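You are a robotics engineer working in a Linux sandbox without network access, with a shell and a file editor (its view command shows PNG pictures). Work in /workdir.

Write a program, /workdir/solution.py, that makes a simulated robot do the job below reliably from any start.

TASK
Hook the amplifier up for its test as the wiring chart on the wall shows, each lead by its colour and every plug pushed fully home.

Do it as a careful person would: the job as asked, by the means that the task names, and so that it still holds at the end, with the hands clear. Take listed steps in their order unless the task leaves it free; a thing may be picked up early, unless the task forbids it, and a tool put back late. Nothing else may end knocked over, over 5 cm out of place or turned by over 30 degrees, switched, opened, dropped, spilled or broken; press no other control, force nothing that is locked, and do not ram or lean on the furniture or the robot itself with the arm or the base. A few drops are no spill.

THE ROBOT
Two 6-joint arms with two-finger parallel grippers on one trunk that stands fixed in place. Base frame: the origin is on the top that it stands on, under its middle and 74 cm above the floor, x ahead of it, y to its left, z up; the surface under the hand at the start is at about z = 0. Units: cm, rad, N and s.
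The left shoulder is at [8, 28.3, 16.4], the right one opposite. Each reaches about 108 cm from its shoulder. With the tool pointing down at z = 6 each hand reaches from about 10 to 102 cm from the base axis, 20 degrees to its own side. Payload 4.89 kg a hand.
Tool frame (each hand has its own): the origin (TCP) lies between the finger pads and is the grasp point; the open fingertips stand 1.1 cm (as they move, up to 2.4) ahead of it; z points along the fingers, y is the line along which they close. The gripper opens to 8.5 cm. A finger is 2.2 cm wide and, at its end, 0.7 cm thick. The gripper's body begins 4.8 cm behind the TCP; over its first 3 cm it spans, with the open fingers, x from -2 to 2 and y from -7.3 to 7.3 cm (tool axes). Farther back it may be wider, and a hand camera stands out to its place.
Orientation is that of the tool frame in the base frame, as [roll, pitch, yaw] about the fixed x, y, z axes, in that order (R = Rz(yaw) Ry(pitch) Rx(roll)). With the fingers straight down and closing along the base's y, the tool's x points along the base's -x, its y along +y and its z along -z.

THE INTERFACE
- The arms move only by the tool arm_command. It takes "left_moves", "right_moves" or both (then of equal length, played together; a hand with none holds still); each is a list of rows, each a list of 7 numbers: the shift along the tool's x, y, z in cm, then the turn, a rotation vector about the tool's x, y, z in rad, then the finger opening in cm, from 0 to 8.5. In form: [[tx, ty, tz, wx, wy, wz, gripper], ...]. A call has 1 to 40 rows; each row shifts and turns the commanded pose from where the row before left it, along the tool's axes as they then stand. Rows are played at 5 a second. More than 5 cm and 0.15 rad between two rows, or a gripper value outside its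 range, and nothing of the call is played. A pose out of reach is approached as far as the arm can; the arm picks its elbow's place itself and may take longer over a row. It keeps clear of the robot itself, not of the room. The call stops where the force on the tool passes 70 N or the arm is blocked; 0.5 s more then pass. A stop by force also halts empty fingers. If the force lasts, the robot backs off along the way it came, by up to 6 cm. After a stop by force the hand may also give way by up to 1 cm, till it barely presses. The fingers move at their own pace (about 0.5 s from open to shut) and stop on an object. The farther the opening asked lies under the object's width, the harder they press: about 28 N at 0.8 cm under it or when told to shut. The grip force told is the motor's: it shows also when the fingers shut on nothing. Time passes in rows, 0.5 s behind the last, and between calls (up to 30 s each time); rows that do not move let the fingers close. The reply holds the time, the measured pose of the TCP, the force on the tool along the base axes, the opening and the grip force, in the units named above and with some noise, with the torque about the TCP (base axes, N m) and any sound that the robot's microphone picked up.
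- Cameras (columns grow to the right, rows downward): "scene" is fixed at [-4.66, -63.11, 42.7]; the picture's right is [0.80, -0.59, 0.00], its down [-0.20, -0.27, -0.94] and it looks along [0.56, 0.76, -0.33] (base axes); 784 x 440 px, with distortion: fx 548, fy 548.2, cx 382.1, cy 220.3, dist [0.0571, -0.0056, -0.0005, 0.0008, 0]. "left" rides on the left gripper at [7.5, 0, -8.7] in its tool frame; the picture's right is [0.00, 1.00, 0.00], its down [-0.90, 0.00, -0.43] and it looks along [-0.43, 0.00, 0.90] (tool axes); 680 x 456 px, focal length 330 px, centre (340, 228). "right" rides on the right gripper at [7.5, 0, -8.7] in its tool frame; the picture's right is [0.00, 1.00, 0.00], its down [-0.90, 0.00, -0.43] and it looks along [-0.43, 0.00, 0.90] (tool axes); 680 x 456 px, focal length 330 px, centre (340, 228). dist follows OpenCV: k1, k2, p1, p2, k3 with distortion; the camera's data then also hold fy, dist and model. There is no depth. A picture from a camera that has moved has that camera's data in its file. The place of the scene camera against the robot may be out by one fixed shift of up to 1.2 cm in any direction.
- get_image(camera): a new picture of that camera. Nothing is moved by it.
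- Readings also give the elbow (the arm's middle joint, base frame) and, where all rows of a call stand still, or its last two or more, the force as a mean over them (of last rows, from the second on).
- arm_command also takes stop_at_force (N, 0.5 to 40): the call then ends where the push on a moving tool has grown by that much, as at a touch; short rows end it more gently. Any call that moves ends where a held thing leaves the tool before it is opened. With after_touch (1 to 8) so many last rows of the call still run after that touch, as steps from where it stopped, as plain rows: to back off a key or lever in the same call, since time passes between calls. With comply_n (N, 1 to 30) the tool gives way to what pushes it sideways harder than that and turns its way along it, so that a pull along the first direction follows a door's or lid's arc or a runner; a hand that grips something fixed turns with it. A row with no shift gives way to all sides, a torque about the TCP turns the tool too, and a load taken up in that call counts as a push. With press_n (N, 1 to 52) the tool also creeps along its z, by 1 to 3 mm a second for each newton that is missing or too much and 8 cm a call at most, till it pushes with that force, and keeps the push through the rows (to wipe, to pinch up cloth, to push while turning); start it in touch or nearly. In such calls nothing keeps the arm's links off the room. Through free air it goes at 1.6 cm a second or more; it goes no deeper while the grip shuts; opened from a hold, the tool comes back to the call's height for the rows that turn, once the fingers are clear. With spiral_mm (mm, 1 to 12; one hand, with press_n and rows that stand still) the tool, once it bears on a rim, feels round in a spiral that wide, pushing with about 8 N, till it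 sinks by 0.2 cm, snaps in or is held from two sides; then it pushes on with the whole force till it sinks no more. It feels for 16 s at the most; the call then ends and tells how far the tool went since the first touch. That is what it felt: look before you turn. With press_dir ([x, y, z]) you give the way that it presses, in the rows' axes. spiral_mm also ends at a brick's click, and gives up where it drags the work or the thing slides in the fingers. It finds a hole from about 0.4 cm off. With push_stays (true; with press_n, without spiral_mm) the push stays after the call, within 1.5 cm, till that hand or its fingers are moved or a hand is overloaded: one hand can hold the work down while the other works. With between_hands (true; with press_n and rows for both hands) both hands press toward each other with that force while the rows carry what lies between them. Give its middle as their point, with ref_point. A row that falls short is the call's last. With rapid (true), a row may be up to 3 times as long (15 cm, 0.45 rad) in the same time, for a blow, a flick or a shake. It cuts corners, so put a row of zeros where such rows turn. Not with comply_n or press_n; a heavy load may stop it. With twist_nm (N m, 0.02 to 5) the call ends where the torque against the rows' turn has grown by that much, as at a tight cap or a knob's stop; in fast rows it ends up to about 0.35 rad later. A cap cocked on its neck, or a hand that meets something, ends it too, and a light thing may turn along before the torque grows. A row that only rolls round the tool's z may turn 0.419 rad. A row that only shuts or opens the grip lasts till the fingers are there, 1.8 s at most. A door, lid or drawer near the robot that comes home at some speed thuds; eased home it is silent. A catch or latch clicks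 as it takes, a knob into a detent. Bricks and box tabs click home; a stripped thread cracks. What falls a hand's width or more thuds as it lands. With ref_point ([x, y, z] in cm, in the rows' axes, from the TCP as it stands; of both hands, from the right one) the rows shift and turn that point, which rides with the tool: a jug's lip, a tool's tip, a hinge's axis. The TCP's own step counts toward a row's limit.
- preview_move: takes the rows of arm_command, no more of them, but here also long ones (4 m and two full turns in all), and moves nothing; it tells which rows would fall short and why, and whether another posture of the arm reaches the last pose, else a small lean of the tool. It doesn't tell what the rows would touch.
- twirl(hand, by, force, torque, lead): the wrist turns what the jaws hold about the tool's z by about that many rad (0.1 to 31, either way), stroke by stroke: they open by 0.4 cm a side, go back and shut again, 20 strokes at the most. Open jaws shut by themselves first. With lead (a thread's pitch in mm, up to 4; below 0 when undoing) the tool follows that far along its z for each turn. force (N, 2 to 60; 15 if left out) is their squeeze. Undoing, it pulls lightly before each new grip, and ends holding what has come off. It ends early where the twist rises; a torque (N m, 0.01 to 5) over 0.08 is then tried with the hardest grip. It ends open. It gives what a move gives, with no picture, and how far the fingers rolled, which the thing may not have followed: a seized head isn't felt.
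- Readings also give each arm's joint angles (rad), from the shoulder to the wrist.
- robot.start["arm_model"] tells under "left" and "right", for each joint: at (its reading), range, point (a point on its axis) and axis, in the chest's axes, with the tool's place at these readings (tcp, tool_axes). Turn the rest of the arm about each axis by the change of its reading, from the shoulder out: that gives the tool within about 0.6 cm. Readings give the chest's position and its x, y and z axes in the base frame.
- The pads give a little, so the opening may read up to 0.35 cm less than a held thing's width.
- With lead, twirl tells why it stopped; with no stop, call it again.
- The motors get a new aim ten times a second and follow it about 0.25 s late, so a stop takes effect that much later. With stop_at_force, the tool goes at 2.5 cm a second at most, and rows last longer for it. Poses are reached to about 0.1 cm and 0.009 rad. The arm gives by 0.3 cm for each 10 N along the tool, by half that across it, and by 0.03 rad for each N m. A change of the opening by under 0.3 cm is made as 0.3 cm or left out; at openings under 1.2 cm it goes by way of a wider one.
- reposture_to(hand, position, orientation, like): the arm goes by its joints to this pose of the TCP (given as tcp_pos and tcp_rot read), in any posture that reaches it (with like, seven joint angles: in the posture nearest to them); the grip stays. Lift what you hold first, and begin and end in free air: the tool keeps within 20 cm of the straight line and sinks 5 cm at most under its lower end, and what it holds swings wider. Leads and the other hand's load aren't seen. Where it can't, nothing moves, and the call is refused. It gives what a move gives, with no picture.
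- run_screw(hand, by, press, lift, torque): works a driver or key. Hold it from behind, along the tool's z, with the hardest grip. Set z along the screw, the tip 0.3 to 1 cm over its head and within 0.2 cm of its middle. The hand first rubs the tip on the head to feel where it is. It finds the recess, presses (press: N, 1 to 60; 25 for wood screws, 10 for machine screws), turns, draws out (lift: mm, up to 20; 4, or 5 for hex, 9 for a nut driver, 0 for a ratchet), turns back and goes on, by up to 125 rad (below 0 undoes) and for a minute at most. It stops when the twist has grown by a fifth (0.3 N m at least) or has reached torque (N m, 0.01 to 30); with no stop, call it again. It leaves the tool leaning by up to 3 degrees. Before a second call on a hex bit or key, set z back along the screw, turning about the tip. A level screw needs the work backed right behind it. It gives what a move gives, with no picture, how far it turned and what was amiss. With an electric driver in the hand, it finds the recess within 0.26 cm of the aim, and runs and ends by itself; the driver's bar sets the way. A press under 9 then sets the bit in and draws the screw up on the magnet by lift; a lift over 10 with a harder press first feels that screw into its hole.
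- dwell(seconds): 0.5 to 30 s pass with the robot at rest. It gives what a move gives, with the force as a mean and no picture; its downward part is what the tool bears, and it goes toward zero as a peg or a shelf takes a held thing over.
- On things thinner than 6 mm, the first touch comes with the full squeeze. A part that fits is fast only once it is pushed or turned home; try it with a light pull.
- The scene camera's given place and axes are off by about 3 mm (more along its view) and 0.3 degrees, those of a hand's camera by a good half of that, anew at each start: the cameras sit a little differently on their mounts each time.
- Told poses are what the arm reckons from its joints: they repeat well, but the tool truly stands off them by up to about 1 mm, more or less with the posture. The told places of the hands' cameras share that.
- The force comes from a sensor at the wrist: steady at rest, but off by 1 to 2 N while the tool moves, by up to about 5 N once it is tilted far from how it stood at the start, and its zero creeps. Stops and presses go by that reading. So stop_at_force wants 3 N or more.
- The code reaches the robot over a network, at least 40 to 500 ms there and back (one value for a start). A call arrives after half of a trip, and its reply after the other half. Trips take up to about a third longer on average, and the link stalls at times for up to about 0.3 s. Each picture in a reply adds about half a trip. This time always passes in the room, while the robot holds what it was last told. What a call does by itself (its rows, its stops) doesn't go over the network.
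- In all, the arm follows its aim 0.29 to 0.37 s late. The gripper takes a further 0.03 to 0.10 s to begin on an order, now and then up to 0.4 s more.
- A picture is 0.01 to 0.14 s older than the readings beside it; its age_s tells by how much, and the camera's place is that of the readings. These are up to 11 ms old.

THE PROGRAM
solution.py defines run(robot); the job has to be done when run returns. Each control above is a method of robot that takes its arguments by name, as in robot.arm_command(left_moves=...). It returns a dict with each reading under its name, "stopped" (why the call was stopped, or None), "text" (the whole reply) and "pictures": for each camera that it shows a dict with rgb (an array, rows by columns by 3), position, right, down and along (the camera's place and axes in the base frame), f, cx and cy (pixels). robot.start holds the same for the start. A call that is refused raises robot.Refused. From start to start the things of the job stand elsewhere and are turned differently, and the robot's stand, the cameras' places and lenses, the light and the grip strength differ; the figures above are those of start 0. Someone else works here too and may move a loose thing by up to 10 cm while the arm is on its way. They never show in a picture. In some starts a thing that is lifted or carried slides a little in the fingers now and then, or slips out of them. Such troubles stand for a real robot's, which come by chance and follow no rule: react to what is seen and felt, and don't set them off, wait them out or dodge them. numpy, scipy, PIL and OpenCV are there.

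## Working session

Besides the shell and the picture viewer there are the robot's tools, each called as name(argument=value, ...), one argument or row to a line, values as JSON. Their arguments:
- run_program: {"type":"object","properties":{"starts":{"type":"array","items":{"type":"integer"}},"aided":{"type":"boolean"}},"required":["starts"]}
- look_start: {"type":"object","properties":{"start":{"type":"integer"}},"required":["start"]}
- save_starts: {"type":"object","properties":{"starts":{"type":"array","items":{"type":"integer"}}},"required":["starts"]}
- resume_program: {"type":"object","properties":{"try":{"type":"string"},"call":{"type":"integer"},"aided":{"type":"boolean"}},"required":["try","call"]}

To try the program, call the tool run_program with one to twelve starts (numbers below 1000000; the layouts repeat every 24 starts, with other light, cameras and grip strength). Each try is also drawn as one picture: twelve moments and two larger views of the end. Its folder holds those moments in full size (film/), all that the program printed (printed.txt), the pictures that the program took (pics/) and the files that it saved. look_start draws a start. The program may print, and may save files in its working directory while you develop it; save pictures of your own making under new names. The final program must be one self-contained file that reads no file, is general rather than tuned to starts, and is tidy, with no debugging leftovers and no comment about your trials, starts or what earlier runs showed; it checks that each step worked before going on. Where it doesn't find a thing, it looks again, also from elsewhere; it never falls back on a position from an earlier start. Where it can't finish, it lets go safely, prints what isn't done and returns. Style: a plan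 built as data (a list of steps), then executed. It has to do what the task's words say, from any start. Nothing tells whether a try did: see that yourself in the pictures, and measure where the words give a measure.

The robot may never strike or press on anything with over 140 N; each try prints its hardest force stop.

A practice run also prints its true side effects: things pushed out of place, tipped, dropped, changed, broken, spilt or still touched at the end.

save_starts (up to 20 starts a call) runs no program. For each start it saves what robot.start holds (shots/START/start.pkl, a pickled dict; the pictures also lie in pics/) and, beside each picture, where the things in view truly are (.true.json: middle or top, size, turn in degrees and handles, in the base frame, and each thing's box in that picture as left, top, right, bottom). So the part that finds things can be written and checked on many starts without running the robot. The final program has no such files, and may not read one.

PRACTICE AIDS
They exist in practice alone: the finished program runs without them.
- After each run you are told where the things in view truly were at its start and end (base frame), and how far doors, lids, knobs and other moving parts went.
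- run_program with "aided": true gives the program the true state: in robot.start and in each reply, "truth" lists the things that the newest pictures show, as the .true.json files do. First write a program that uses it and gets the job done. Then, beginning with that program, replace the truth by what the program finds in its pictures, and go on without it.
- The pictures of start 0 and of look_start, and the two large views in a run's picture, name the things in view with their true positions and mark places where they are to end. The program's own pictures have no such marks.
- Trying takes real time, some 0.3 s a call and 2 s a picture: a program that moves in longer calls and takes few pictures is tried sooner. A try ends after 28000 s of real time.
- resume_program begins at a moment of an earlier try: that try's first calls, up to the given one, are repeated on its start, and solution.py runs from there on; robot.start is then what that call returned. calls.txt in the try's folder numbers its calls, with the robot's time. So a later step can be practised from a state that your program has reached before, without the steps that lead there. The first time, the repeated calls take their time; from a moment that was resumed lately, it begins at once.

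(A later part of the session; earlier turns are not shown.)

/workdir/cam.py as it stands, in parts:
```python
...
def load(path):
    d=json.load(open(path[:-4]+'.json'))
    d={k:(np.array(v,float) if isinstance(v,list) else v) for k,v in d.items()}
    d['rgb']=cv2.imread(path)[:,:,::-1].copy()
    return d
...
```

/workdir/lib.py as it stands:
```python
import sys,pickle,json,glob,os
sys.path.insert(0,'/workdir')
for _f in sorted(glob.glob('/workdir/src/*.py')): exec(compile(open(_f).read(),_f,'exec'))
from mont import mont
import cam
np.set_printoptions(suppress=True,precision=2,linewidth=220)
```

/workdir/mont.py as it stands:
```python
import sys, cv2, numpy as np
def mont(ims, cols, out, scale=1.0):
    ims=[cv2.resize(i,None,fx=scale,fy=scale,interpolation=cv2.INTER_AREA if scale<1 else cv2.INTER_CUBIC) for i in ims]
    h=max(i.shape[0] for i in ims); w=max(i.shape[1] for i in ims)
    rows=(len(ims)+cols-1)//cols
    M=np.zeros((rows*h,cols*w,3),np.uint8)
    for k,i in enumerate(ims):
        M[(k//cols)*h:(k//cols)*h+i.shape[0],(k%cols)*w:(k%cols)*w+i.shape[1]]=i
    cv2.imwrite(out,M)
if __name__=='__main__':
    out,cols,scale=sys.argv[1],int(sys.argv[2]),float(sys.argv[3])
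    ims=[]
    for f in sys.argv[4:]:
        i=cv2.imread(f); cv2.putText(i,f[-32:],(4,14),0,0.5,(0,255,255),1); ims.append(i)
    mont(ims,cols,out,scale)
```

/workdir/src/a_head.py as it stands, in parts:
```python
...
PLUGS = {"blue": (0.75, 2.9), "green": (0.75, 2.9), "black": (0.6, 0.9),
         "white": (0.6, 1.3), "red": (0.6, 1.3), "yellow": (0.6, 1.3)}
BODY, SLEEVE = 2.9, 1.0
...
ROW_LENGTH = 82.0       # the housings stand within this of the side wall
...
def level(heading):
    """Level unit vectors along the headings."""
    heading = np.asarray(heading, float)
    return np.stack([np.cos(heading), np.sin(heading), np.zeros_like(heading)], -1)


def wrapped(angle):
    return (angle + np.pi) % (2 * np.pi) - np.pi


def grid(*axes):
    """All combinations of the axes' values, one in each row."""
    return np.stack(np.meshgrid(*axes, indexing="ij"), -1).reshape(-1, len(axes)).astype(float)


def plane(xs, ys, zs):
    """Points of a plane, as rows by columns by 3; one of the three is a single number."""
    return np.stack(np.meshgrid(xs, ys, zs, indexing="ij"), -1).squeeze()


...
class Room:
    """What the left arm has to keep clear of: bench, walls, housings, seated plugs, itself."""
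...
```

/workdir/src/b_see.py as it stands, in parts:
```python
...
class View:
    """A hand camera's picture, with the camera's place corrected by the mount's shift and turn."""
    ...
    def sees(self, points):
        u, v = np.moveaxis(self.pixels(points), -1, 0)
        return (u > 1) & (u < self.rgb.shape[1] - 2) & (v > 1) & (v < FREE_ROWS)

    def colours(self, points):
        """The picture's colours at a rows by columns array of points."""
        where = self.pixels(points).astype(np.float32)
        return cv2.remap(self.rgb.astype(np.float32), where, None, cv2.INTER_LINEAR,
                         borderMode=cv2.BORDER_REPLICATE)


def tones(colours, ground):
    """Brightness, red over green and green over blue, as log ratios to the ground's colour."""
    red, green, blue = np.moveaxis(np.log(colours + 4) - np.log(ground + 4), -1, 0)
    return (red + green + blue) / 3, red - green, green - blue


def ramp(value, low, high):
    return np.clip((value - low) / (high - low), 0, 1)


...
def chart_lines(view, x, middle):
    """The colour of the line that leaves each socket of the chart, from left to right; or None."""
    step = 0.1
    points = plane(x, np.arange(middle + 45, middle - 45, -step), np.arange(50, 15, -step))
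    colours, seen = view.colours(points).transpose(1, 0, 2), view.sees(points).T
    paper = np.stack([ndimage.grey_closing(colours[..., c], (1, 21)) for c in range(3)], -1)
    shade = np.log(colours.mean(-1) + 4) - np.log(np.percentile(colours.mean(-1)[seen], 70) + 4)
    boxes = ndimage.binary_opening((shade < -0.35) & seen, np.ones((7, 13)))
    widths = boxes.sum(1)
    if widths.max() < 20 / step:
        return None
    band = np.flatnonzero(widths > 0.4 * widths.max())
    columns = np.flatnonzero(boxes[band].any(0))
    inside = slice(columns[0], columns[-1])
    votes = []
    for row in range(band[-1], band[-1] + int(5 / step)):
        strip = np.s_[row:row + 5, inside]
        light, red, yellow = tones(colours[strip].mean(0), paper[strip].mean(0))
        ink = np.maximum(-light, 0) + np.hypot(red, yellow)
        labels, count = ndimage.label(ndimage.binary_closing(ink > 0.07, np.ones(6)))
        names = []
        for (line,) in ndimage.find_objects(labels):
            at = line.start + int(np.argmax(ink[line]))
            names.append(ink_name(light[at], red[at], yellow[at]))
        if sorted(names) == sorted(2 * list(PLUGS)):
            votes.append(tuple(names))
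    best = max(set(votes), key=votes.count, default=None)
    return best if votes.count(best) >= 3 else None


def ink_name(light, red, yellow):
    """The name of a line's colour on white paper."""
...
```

View /workdir/v/t.png

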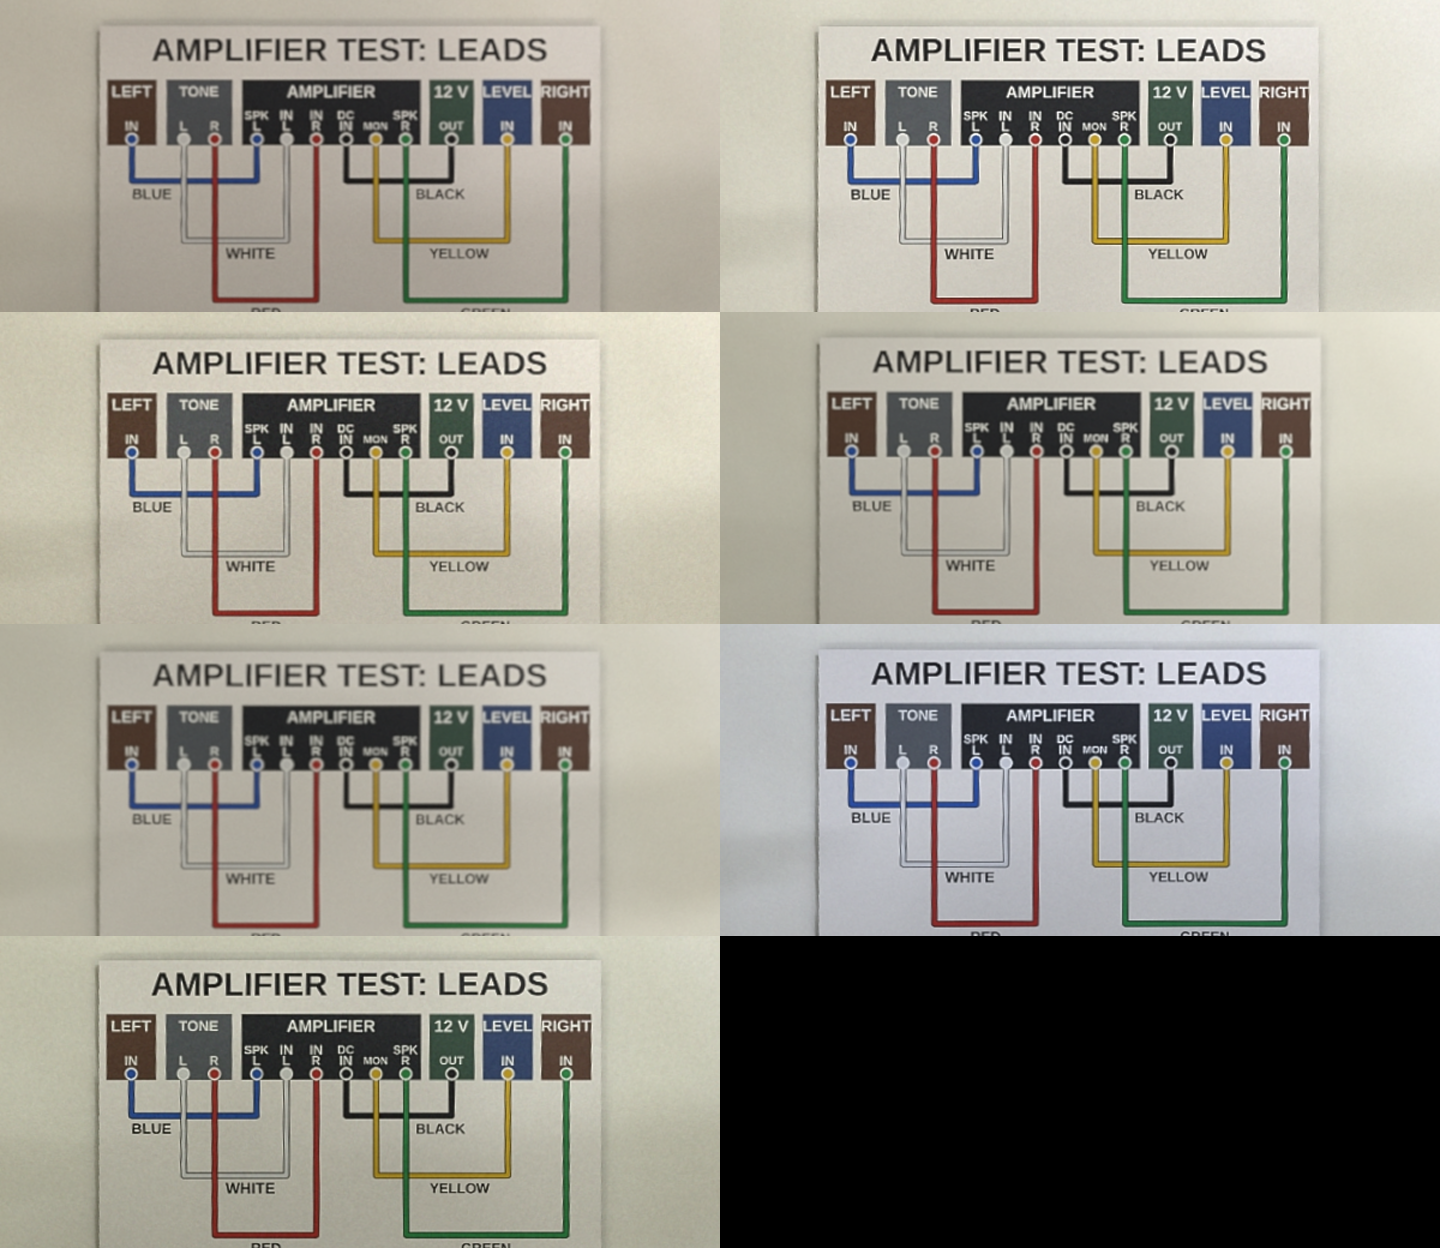

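```bash
cd /workdir; python - <<'E'
s=open('src/b_see.py').read()
s=s.replace('''    paper = np.stack([ndimage.grey_closing(colours[..., c], (1, 21)) for c in range(3)], -1)
''','')
old=s[s.index("        strip = np.s_[row:row + 5, inside]"):s.index("        if sorted(names) ==")]
new='''        strip = ndimage.gaussian_filter1d(colours[row:row + 8, inside].mean(0), 1.2, axis=0)
        light, red, yellow = tones(strip, ndimage.percentile_filter(strip, 70, (61, 1)))
        inked = ndimage.binary_closing(np.hypot(red, yellow) - light > 0.07, np.ones(6))
        middles = [(line.start + line.stop) // 2 for (line,) in ndimage.find_objects(ndimage.label(inked)[0])]
        names = [ink_name(light[at], red[at], yellow[at]) for at in middles]
'''
s=s.replace(old,new)
open('src/b_see.py','w').write(s.replace("    best = max(set(votes)","    print(len(votes),len(set(votes)))\n    best = max(set(votes)"))
E
python /tmp/ch.py; sed -i '/print(len(votes)/d' src/b_see.py
cat > /tmp/tv.py <<'E'
exec(open("/workdir/lib.py").read())
ims=[]
for f in sorted(glob.glob('runs/*/data.pkl')):
    d=pickle.load(open(f,'rb')); 
    pic=d['log'][-3][0]
    view=View(pic,d['mount']); 
    points = plane(np.arange(d['face'], d['face']-20, -0.06), np.arange(view.eye[1] + 14, view.eye[1] - 14, -0.06), 0.6)
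    ims.append(view.colours(points)[...,::-1].astype(np.uint8))
mont(ims,3,'v/t.png',1.0)
E
python /tmp/tv.py
```

```text
23 1
runs/007_start0/data.pkl bewerdbewerdbkywgnbkywgn
23 1
runs/008_start13/data.pkl bewerdbewerdbkywgnbkywgn
23 1
runs/008_start19/data.pkl bewerdbewerdbkywgnbkywgn
23 1
runs/008_start3/data.pkl bewerdbewerdbkywgnbkywgn
23 1
runs/008_start5/data.pkl bewerdbewerdbkywgnbkywgn
22 1
runs/008_start7/data.pkl bewerdbewerdbkywgnbkywgn
23 1
runs/008_start8/data.pkl bewerdbewerdbkywgnbkywgn
```

View /workdir/v/t.png

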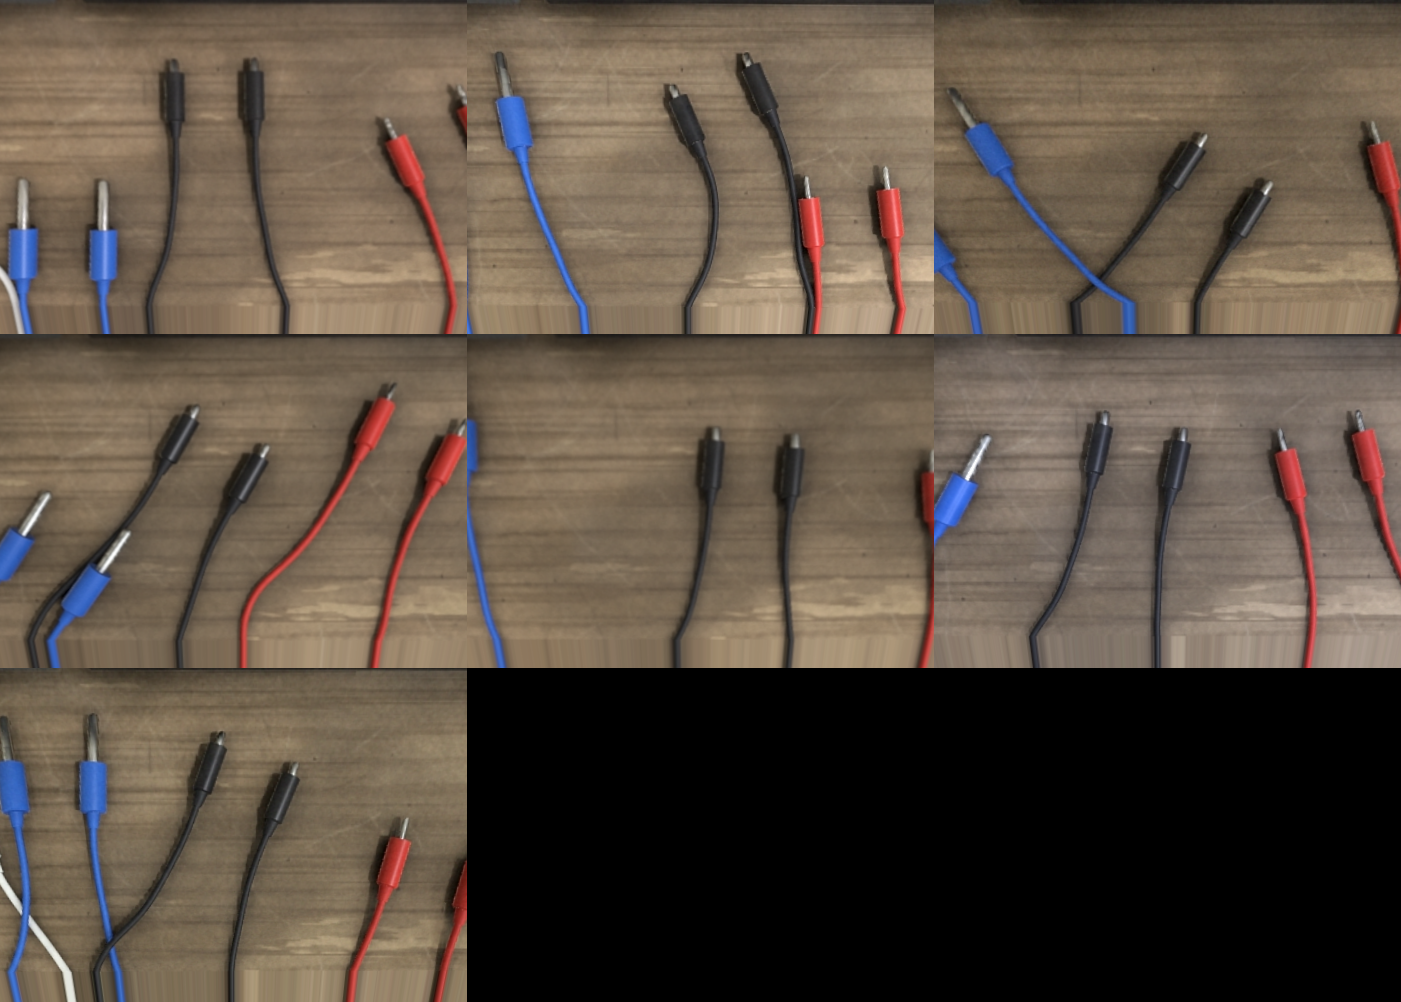

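```bash
cd /workdir; cat > src/c_plugs.py <<'E'


@dataclass
class Plug:
    """A loose plug: the middle of its body's front end, and the way that it points."""
    colour: str
    front: np.ndarray
    heading: float
    score: float = 1.0

    def points(self, ahead, aside=0.0):
        """Points at the height of its axis, so far ahead of its front and to its left."""
        return (self.front + np.multiply.outer(ahead, level(self.heading))
                + np.multiply.outer(aside, level(self.heading + np.pi / 2)))

    @property
    def middle(self):
        return self.points(-BODY / 2)


class BenchMap:
    """A view laid flat on the bench: how much each spot looks like each lead, or like bare wood."""
    STEP, HEIGHT = 0.08, 0.7

    def __init__(self, view, room):
        self.view = view
        self.corner = np.array([12.0, max(view.eye[1] - 30, room.wall - ROW_LENGTH - 8)])
        points = plane(np.arange(self.corner[0], room.face - 0.2, self.STEP),
                       np.arange(self.corner[1], min(view.eye[1] + 30, room.wall - 1), self.STEP), self.HEIGHT)
        self.seen = view.sees(points)
        colours = cv2.GaussianBlur(view.colours(points), (0, 0), 0.8)
        wood = np.where(self.seen[::8, ::8, None], colours[::8, ::8], np.median(colours[self.seen], 0))
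        wood = cv2.resize(ndimage.median_filter(wood, (13, 13, 1)), colours.shape[1::-1])
        light, red, yellow = tones(colours, wood)
        cool, grey = -red - yellow, ramp(np.hypot(red, yellow), 0.65, 0.45)
        self.likeness = {
            "blue": ramp(cool, 0.55, 0.95) * ramp(-yellow, 0.2, 0.4),
            "green": ramp(-red, 0.35, 0.65) * ramp(yellow, -0.15, 0.1),
            "red": ramp(red, 0.3, 0.6),
            "yellow": ramp(yellow, 0.35, 0.7) * ramp(red, -0.45, -0.2),
            "white": ramp(light, 0.2, 0.5) * ramp(cool, 0.04, 0.16) * grey,
            "black": ramp(-light, 0.15, 0.45) * ramp(cool, 0.06, 0.2) * grey}
        self.likeness = {name: like * self.seen for name, like in self.likeness.items()}
        self.covered = np.max(list(self.likeness.values()), 0)

    def at(self, layer, points):
        where = (points[..., :2] - self.corner) / self.STEP
        return ndimage.map_coordinates(layer, np.moveaxis(where, -1, 0), order=1)

    def match(self, colour, guesses):
        """How well a plug's shape fits at each guess (x, y of the body's middle, and heading)."""
        radius, pin = PLUGS[colour]
        ahead, aside = grid(np.arange(-4.7, 0.6, 0.16), np.arange(-1.2, 1.21, 0.12)).T
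        half = np.interp(ahead, [-BODY - SLEEVE, -BODY - 0.05, -BODY, 0], [0.2, 0.42, radius, radius])
        outside = np.maximum(np.abs(aside) - half, ahead)
        inner = ramp(outside, 0.06, -0.06)
        rim = (1 - inner) * (outside < 0.45) * ((ahead < 0) | (np.abs(aside) > 0.3))
        cos, sin = np.cos(guesses[:, 2:]), np.sin(guesses[:, 2:])
        ahead = ahead + BODY / 2
        points = guesses[:, None, :2] + np.stack([ahead * cos - aside * sin, ahead * sin + aside * cos], -1)
        own = self.at(self.likeness[colour], points)
        bare = 1 - self.at(self.covered, points)
        return ((own - 0.5 * bare) @ inner - own @ rim) / inner.sum()

    def plugs(self, colour):
        """The plugs of a colour, the clearest first."""
        blobs = cv2.GaussianBlur(self.likeness[colour], (0, 0), 0.5 / self.STEP)
        peaks = np.argwhere((blobs == ndimage.maximum_filter(blobs, 15)) & (blobs > 0.38))
        found = []
        for seed in peaks[np.argsort(-blobs[tuple(peaks.T)])][:8] * self.STEP + self.corner:
            heading, slide = grid(np.arange(0, 2 * np.pi, np.pi / 15), np.arange(-1.2, 1.3, 0.3)).T
            guesses = np.column_stack([seed + slide[:, None] * level(heading)[:, :2], heading])
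            for size in (0.2, 0.1, 0.05, 0.025):
                best = guesses[np.argmax(self.match(colour, guesses))]
                guesses = best + grid(*[[-1, 0, 1]] * 2, [-0.5, 0, 0.5]) * size
            scores = self.match(colour, guesses)
            x, y, heading = guesses[np.argmax(scores)]
            front = np.array([x, y, self.HEIGHT]) + BODY / 2 * level(heading)
            eye = self.view.eye
            front = eye + (front - eye) * (eye[2] - PLUGS[colour][0]) / (eye[2] - self.HEIGHT)
            found.append(Plug(colour, front, wrapped(heading), scores.max()))
        plugs = []
        for plug in sorted(found, key=lambda plug: -plug.score):
            whole = self.view.sees(plug.points(np.array([0.5, -BODY - SLEEVE]))).all()
            apart = all(np.linalg.norm(plug.middle - other.middle) > 1.2 for other in plugs)
            if plug.score > 0.1 and whole and apart:
                plugs.append(plug)
        return plugs
E
cat > /tmp/pl.py <<'E'
exec(open("/workdir/lib.py").read())
import time,collections
st=pickle.load(open('shots/0/start.pkl','rb'))
E=collections.defaultdict(list); FP=collections.defaultdict(list)
for f in sorted(glob.glob('runs/*/data.pkl')):
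    d=pickle.load(open(f,'rb')); room=Room(st); room.face=d['face']; room.wall=d['wall']
    T={}
    for p,t in d['log']:
        for o in t or []:
            if o['name'].endswith('plug'): T[(o['name'],tuple(o['centre']))]=o
    for pic,_ in d['log'][-6:]:
        view=View(pic,d['mount']); t0=time.time(); m=BenchMap(view,room)
        for c in PLUGS:
            P=m.plugs(c); pin=PLUGS[c][1]; used=set()
            for o in T.values():
                if o['name']!=c+' plug': continue
                h=np.radians(o['yaw']-90); fr=np.array(o['centre'])+level(h)*((3.9+pin)/2-pin)
                tp=Plug(c,fr,h)
                if not view.sees(tp.points(np.array([1,-4.5]))).all(): 
                    used|={i for i,p in enumerate(P) if np.linalg.norm(p.front-fr)<2}; continue
                k=[i for i,p in enumerate(P) if np.linalg.norm(p.middle-tp.middle)<1.5]
                if not k: print('miss',f,c,fr,view.eye); continue
                p=P[k[0]]; used.add(k[0]); e=p.front-fr
                r=[e@level(h),e@level(h+np.pi/2),np.degrees(wrapped(p.heading-h)),p.score]
                E[c].append(r)
                if abs(r[0])>0.4 or abs(r[1])>0.3 or abs(r[2])>8 or r[3]<0.45: print('off',f,c,np.array(r),fr,view.eye)
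            FP[c]+=[(round(p.score,2),f[5:-9],p.front.round(1)) for i,p in enumerate(P) if i not in used]
print(time.time()-t0)
for c in E:
    e=np.array(E[c]); print(c,len(e),'mean',e.mean(0),'sd',e.std(0),'min score',e[:,3].min(),'FP',sorted(FP[c],key=lambda x:-x[0])[:4])
E
python /tmp/pl.py
```

```text
off runs/008_start13/data.pkl yellow [-0.43  0.49  4.88  0.61] [29.48 -2.6   0.6 ] [30.43 17.39 25.52]
off runs/008_start19/data.pkl yellow [-0.21  0.31  0.43  0.79] [42.17 -9.91  0.6 ] [35.76 -0.11 25.59]
off runs/008_start19/data.pkl yellow [-0.18  0.35 -0.28  0.72] [ 43.27 -14.61   0.6 ] [35.76 -0.11 25.59]
off runs/008_start19/data.pkl black [  -4.12   -0.12 -172.72    0.36] [35.87 19.91  0.6 ] [35.52 12.79 25.6 ]
off runs/008_start19/data.pkl yellow [-0.33  0.71  5.45  0.56] [42.17 -9.91  0.6 ] [35.52 12.79 25.6 ]
off runs/008_start19/data.pkl black [  -4.     -0.08 -174.86    0.31] [35.87 19.91  0.6 ] [35.76 25.84 25.68]
off runs/008_start3/data.pkl black [  -3.38    0.03 -179.73    0.51] [42.4  23.55  0.6 ] [35.49 32.04 25.35]
off runs/008_start3/data.pkl red [-0.52  0.15  0.14  0.66] [43.36 11.81  0.6 ] [35.49 32.04 25.35]
off runs/008_start5/data.pkl black [-0.45  0.13  1.7   0.44] [35.59 15.24  0.6 ] [30.58 -4.85 25.55]
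off runs/008_start7/data.pkl red [-0.18  0.33  5.16  0.57] [41.56 23.81  0.6 ] [35.92 46.52 25.67]
miss runs/008_start8/data.pkl black [40.89 17.54  0.6 ] [36.04 -4.95 25.73]
0.2359158992767334
green 7 mean [-0.13 -0.08  0.42  0.82] sd [0.04 0.07 0.38 0.1 ] min score 0.5942620838985374 FP [(np.float64(0.89), '008_start13', array([30.5,  1.4,  0.8])), (np.float64(0.89), '008_start13', array([31. ,  6.3,  0.8])), (np.float64(0.89), '008_start19', array([38.1, -0.8,  0.8])), (np.float64(0.89), '008_start19', array([38.6, -5.5,  0.8]))]
red 52 mean [-0.16  0.06  0.16  0.76] sd [0.13 0.12 0.95 0.08] min score 0.5650202804012118 FP [(np.float64(0.38), '007_start0', array([38.8,  5.5,  0.6])), (np.float64(0.37), '008_start19', array([37.6,  8. ,  0.6])), (np.float64(0.34), '007_start0', array([36.8,  9.8,  0.6])), (np.float64(0.34), '008_start3', array([38.8,  8.9,  0.6]))]
yellow 22 mean [-0.23  0.12  0.3   0.75] sd [0.1  0.2  1.81 0.09] min score 0.5578817894760404 FP [(np.float64(0.31), '008_start19', array([ 40.3, -14.9,   0.6])), (np.float64(0.31), '008_start3', array([ 39. , -15.5,   0.6])), (np.float64(0.29), '008_start19', array([ 39. , -10.3,   0.6])), (np.float64(0.27), '008_start3', array([33.4, -9.7,  0.6]))]
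black 52 mean [ -0.34   0.   -10.08   0.67] sd [ 0.88  0.11 41.02  0.13] min score 0.3058872209525107 FP [(np.float64(0.35), '008_start3', array([31.8, 31.1,  0.6])), (np.float64(0.34), '008_start3', array([31.8, 31.1,  0.6])), (np.float64(0.33), '008_start13', array([29. , 24.7,  0.6])), (np.float64(0.31), '008_start8', array([36.6, 19.1,  0.6]))]
blue 43 mean [-0.1   0.03 -0.09  0.84] sd [0.16 0.12 0.8  0.07] min score 0.6098218624214221 FP [(np.float64(0.21), '008_start13', array([31.1, 40.6,  0.8])), (np.float64(0.2), '008_start8', array([31.4, 28.1,  0.7])), (np.float64(0.19), '008_start13', array([29.8, 40. ,  0.8])), (np.float64(0.18), '008_start19', array([29.9, 29.4,  0.8]))]
white 32 mean [-0.11  0.03  0.42  0.82] sd [0.11 0.12 0.85 0.04] min score 0.6870783634611856 FP [(np.float64(0.26), '007_start0', array([30.4, 42.3,  0.6])), (np.float64(0.25), '008_start5', array([27.1, 41.5,  0.6])), (np.float64(0.24), '007_start0', array([34.6, 44.1,  0.6])), (np.float64(0.21), '008_start5', array([27.7, 41.7,  0.6]))]
```

```bash
cd /workdir; cat > /tmp/tv.py <<'E'
exec(open("/workdir/lib.py").read())
st=pickle.load(open('shots/0/start.pkl','rb'))
ims=[]
for f,k,c in (('008_start19',-4,(35,21)),('008_start19',-3,(35,21)),('008_start3',-2,(40,23)),('008_start8',-5,(39,18)),('008_start13',-3,(33,28))):
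    d=pickle.load(open(f'runs/{f}/data.pkl','rb')); room=Room(st); room.face=d['face']; room.wall=d['wall']
    view=View(d['log'][k][0],d['mount']); m=BenchMap(view,room)
    points = plane(np.arange(c[0]+5, c[0]-6, -0.04), np.arange(c[1] + 6, c[1] - 6, -0.04), 0.7)
    a=np.clip(view.colours(points)[...,::-1]*1.8,0,255).astype(np.uint8)
    b=np.repeat((m.at(m.likeness['black'],points)*255).astype(np.uint8)[...,None],3,-1)
    ims.append(np.vstack([a,b]))
mont(ims,5,'v/t.png',1.0)
E
python /tmp/tv.py
```

```text
(no output)
```

View /workdir/v/t.png

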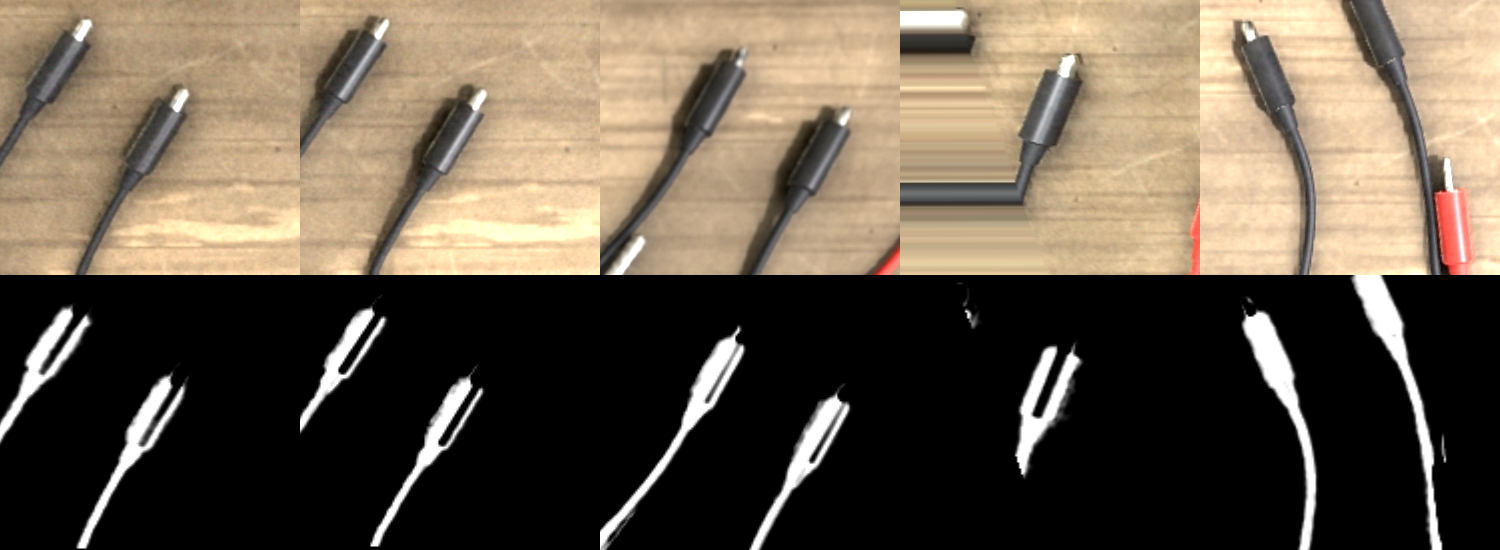

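```bash
cd /workdir; python - <<'E'
s=open('src/c_plugs.py').read()
s=s.replace('''"black": ramp(-light, 0.15, 0.45)''','''"black": ramp(-ndimage.grey_opening(light, 9), 0.15, 0.45)''')
s=s.replace('''np.arange(-4.7, 0.6, 0.16)''','''np.arange(-4.9, pin + 1.4, 0.16)''')
s=s.replace('''        rim = (1 - inner) * (outside < 0.45) * ((ahead < 0) | (np.abs(aside) > 0.3))
''','''        rim = (1 - inner) * (outside < 0.45) * ((ahead < 0) | (np.abs(aside) > 0.3))
        rim += (ahead > pin + 0.2) * (np.abs(aside) < 0.4) * (pin < 2)
        ahead, aside, inner, rim = np.array([ahead, aside, inner, rim])[:, inner + rim > 0]
''')
s=s.replace('''            apart = all(np.linalg.norm(plug.middle - other.middle) > 1.2 for other in plugs)
            if plug.score > 0.1 and whole and apart:''','''            apart = all(np.linalg.norm(other.points(np.arange(-6, 1.1, 0.5)) - plug.middle, axis=1).min() > 0.9
                        for other in plugs)
            if plug.score > 0.1 and whole and apart:''')
s=s.replace("        return ((own - 0.5 * bare) @ inner - own @ rim) / inner.sum()","        return ((own - 0.5 * bare) @ inner - own @ rim) / inner.sum()")
open('src/c_plugs.py','w').write(s)
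E
sed -i "s/(round(p.score,2),f/(round(float(p.score),2),f/; s/FP\[c\]+=\[/FP[c]+=[] if c=='green' else [/" /tmp/pl.py; python /tmp/pl.py
```

```text
off runs/007_start0/data.pkl green [-0.18 -0.33 -4.59  0.61] [41.7  -2.73  0.8 ] [35.76 20.53 25.72]
off runs/008_start13/data.pkl yellow [-0.38  0.48  4.16  0.6 ] [29.48 -2.6   0.6 ] [30.43 17.39 25.52]
off runs/008_start19/data.pkl yellow [-0.13  0.34 -0.28  0.71] [ 43.27 -14.61   0.6 ] [35.76 -0.11 25.59]
off runs/008_start19/data.pkl yellow [-0.28  0.69  4.73  0.55] [42.17 -9.91  0.6 ] [35.52 12.79 25.6 ]
off runs/008_start3/data.pkl yellow [-0.18  0.32  0.85  0.6 ] [ 42.4  -11.17   0.6 ] [35.6   8.09 25.44]
off runs/008_start3/data.pkl red [-0.63  0.25  1.57  0.66] [43.36 11.81  0.6 ] [35.49 32.04 25.35]
off runs/008_start7/data.pkl red [-0.1   0.31  4.45  0.56] [41.56 23.81  0.6 ] [35.92 46.52 25.67]
0.2047257423400879
green 7 mean [-0.11 -0.14 -0.4   0.81] sd [0.04 0.09 1.73 0.09] min score 0.6059262027655558 FP []
red 52 mean [-0.15  0.06  0.13  0.76] sd [0.13 0.12 0.9  0.08] min score 0.5566915563345295 FP [(0.29, '008_start3', array([33. , 11.9,  0.6])), (0.25, '008_start3', array([35.2, 16.4,  0.6])), (0.23, '007_start0', array([38.5,  6.8,  0.6])), (0.23, '008_start3', array([37.8, 14.1,  0.6]))]
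yellow 22 mean [-0.2   0.12  0.14  0.75] sd [0.1  0.2  1.65 0.09] min score 0.5486132628014281 FP [(0.27, '008_start3', array([30.4, -8.8,  0.6])), (0.18, '008_start19', array([ 34.6, -16.1,   0.6])), (0.15, '008_start8', array([ 31.8, -14.6,   0.6]))]
black 53 mean [-0.08  0.01  0.12  0.79] sd [0.15 0.11 1.01 0.03] min score 0.6774781783657777 FP [(0.39, '008_start13', array([30.5, 24.1,  0.6])), (0.3, '008_start3', array([35.3, 27.7,  0.6])), (0.3, '008_start3', array([31.8, 31.1,  0.6])), (0.28, '008_start3', array([33.1, 29.3,  0.6]))]
blue 43 mean [-0.07  0.03 -0.06  0.83] sd [0.16 0.12 0.82 0.07] min score 0.5993203638644188 FP [(0.21, '008_start8', array([29.9, 27.9,  0.7])), (0.2, '008_start13', array([27.1, 38.9,  0.8])), (0.19, '008_start8', array([31.5, 33.4,  0.8])), (0.14, '008_start19', array([32.4, 32.4,  0.8]))]
white 32 mean [-0.09  0.03  0.45  0.82] sd [0.11 0.11 0.8  0.05] min score 0.6772507612174293 FP [(0.26, '007_start0', array([30. , 42.1,  0.6])), (0.19, '008_start5', array([27. , 41.1,  0.6]))]
```

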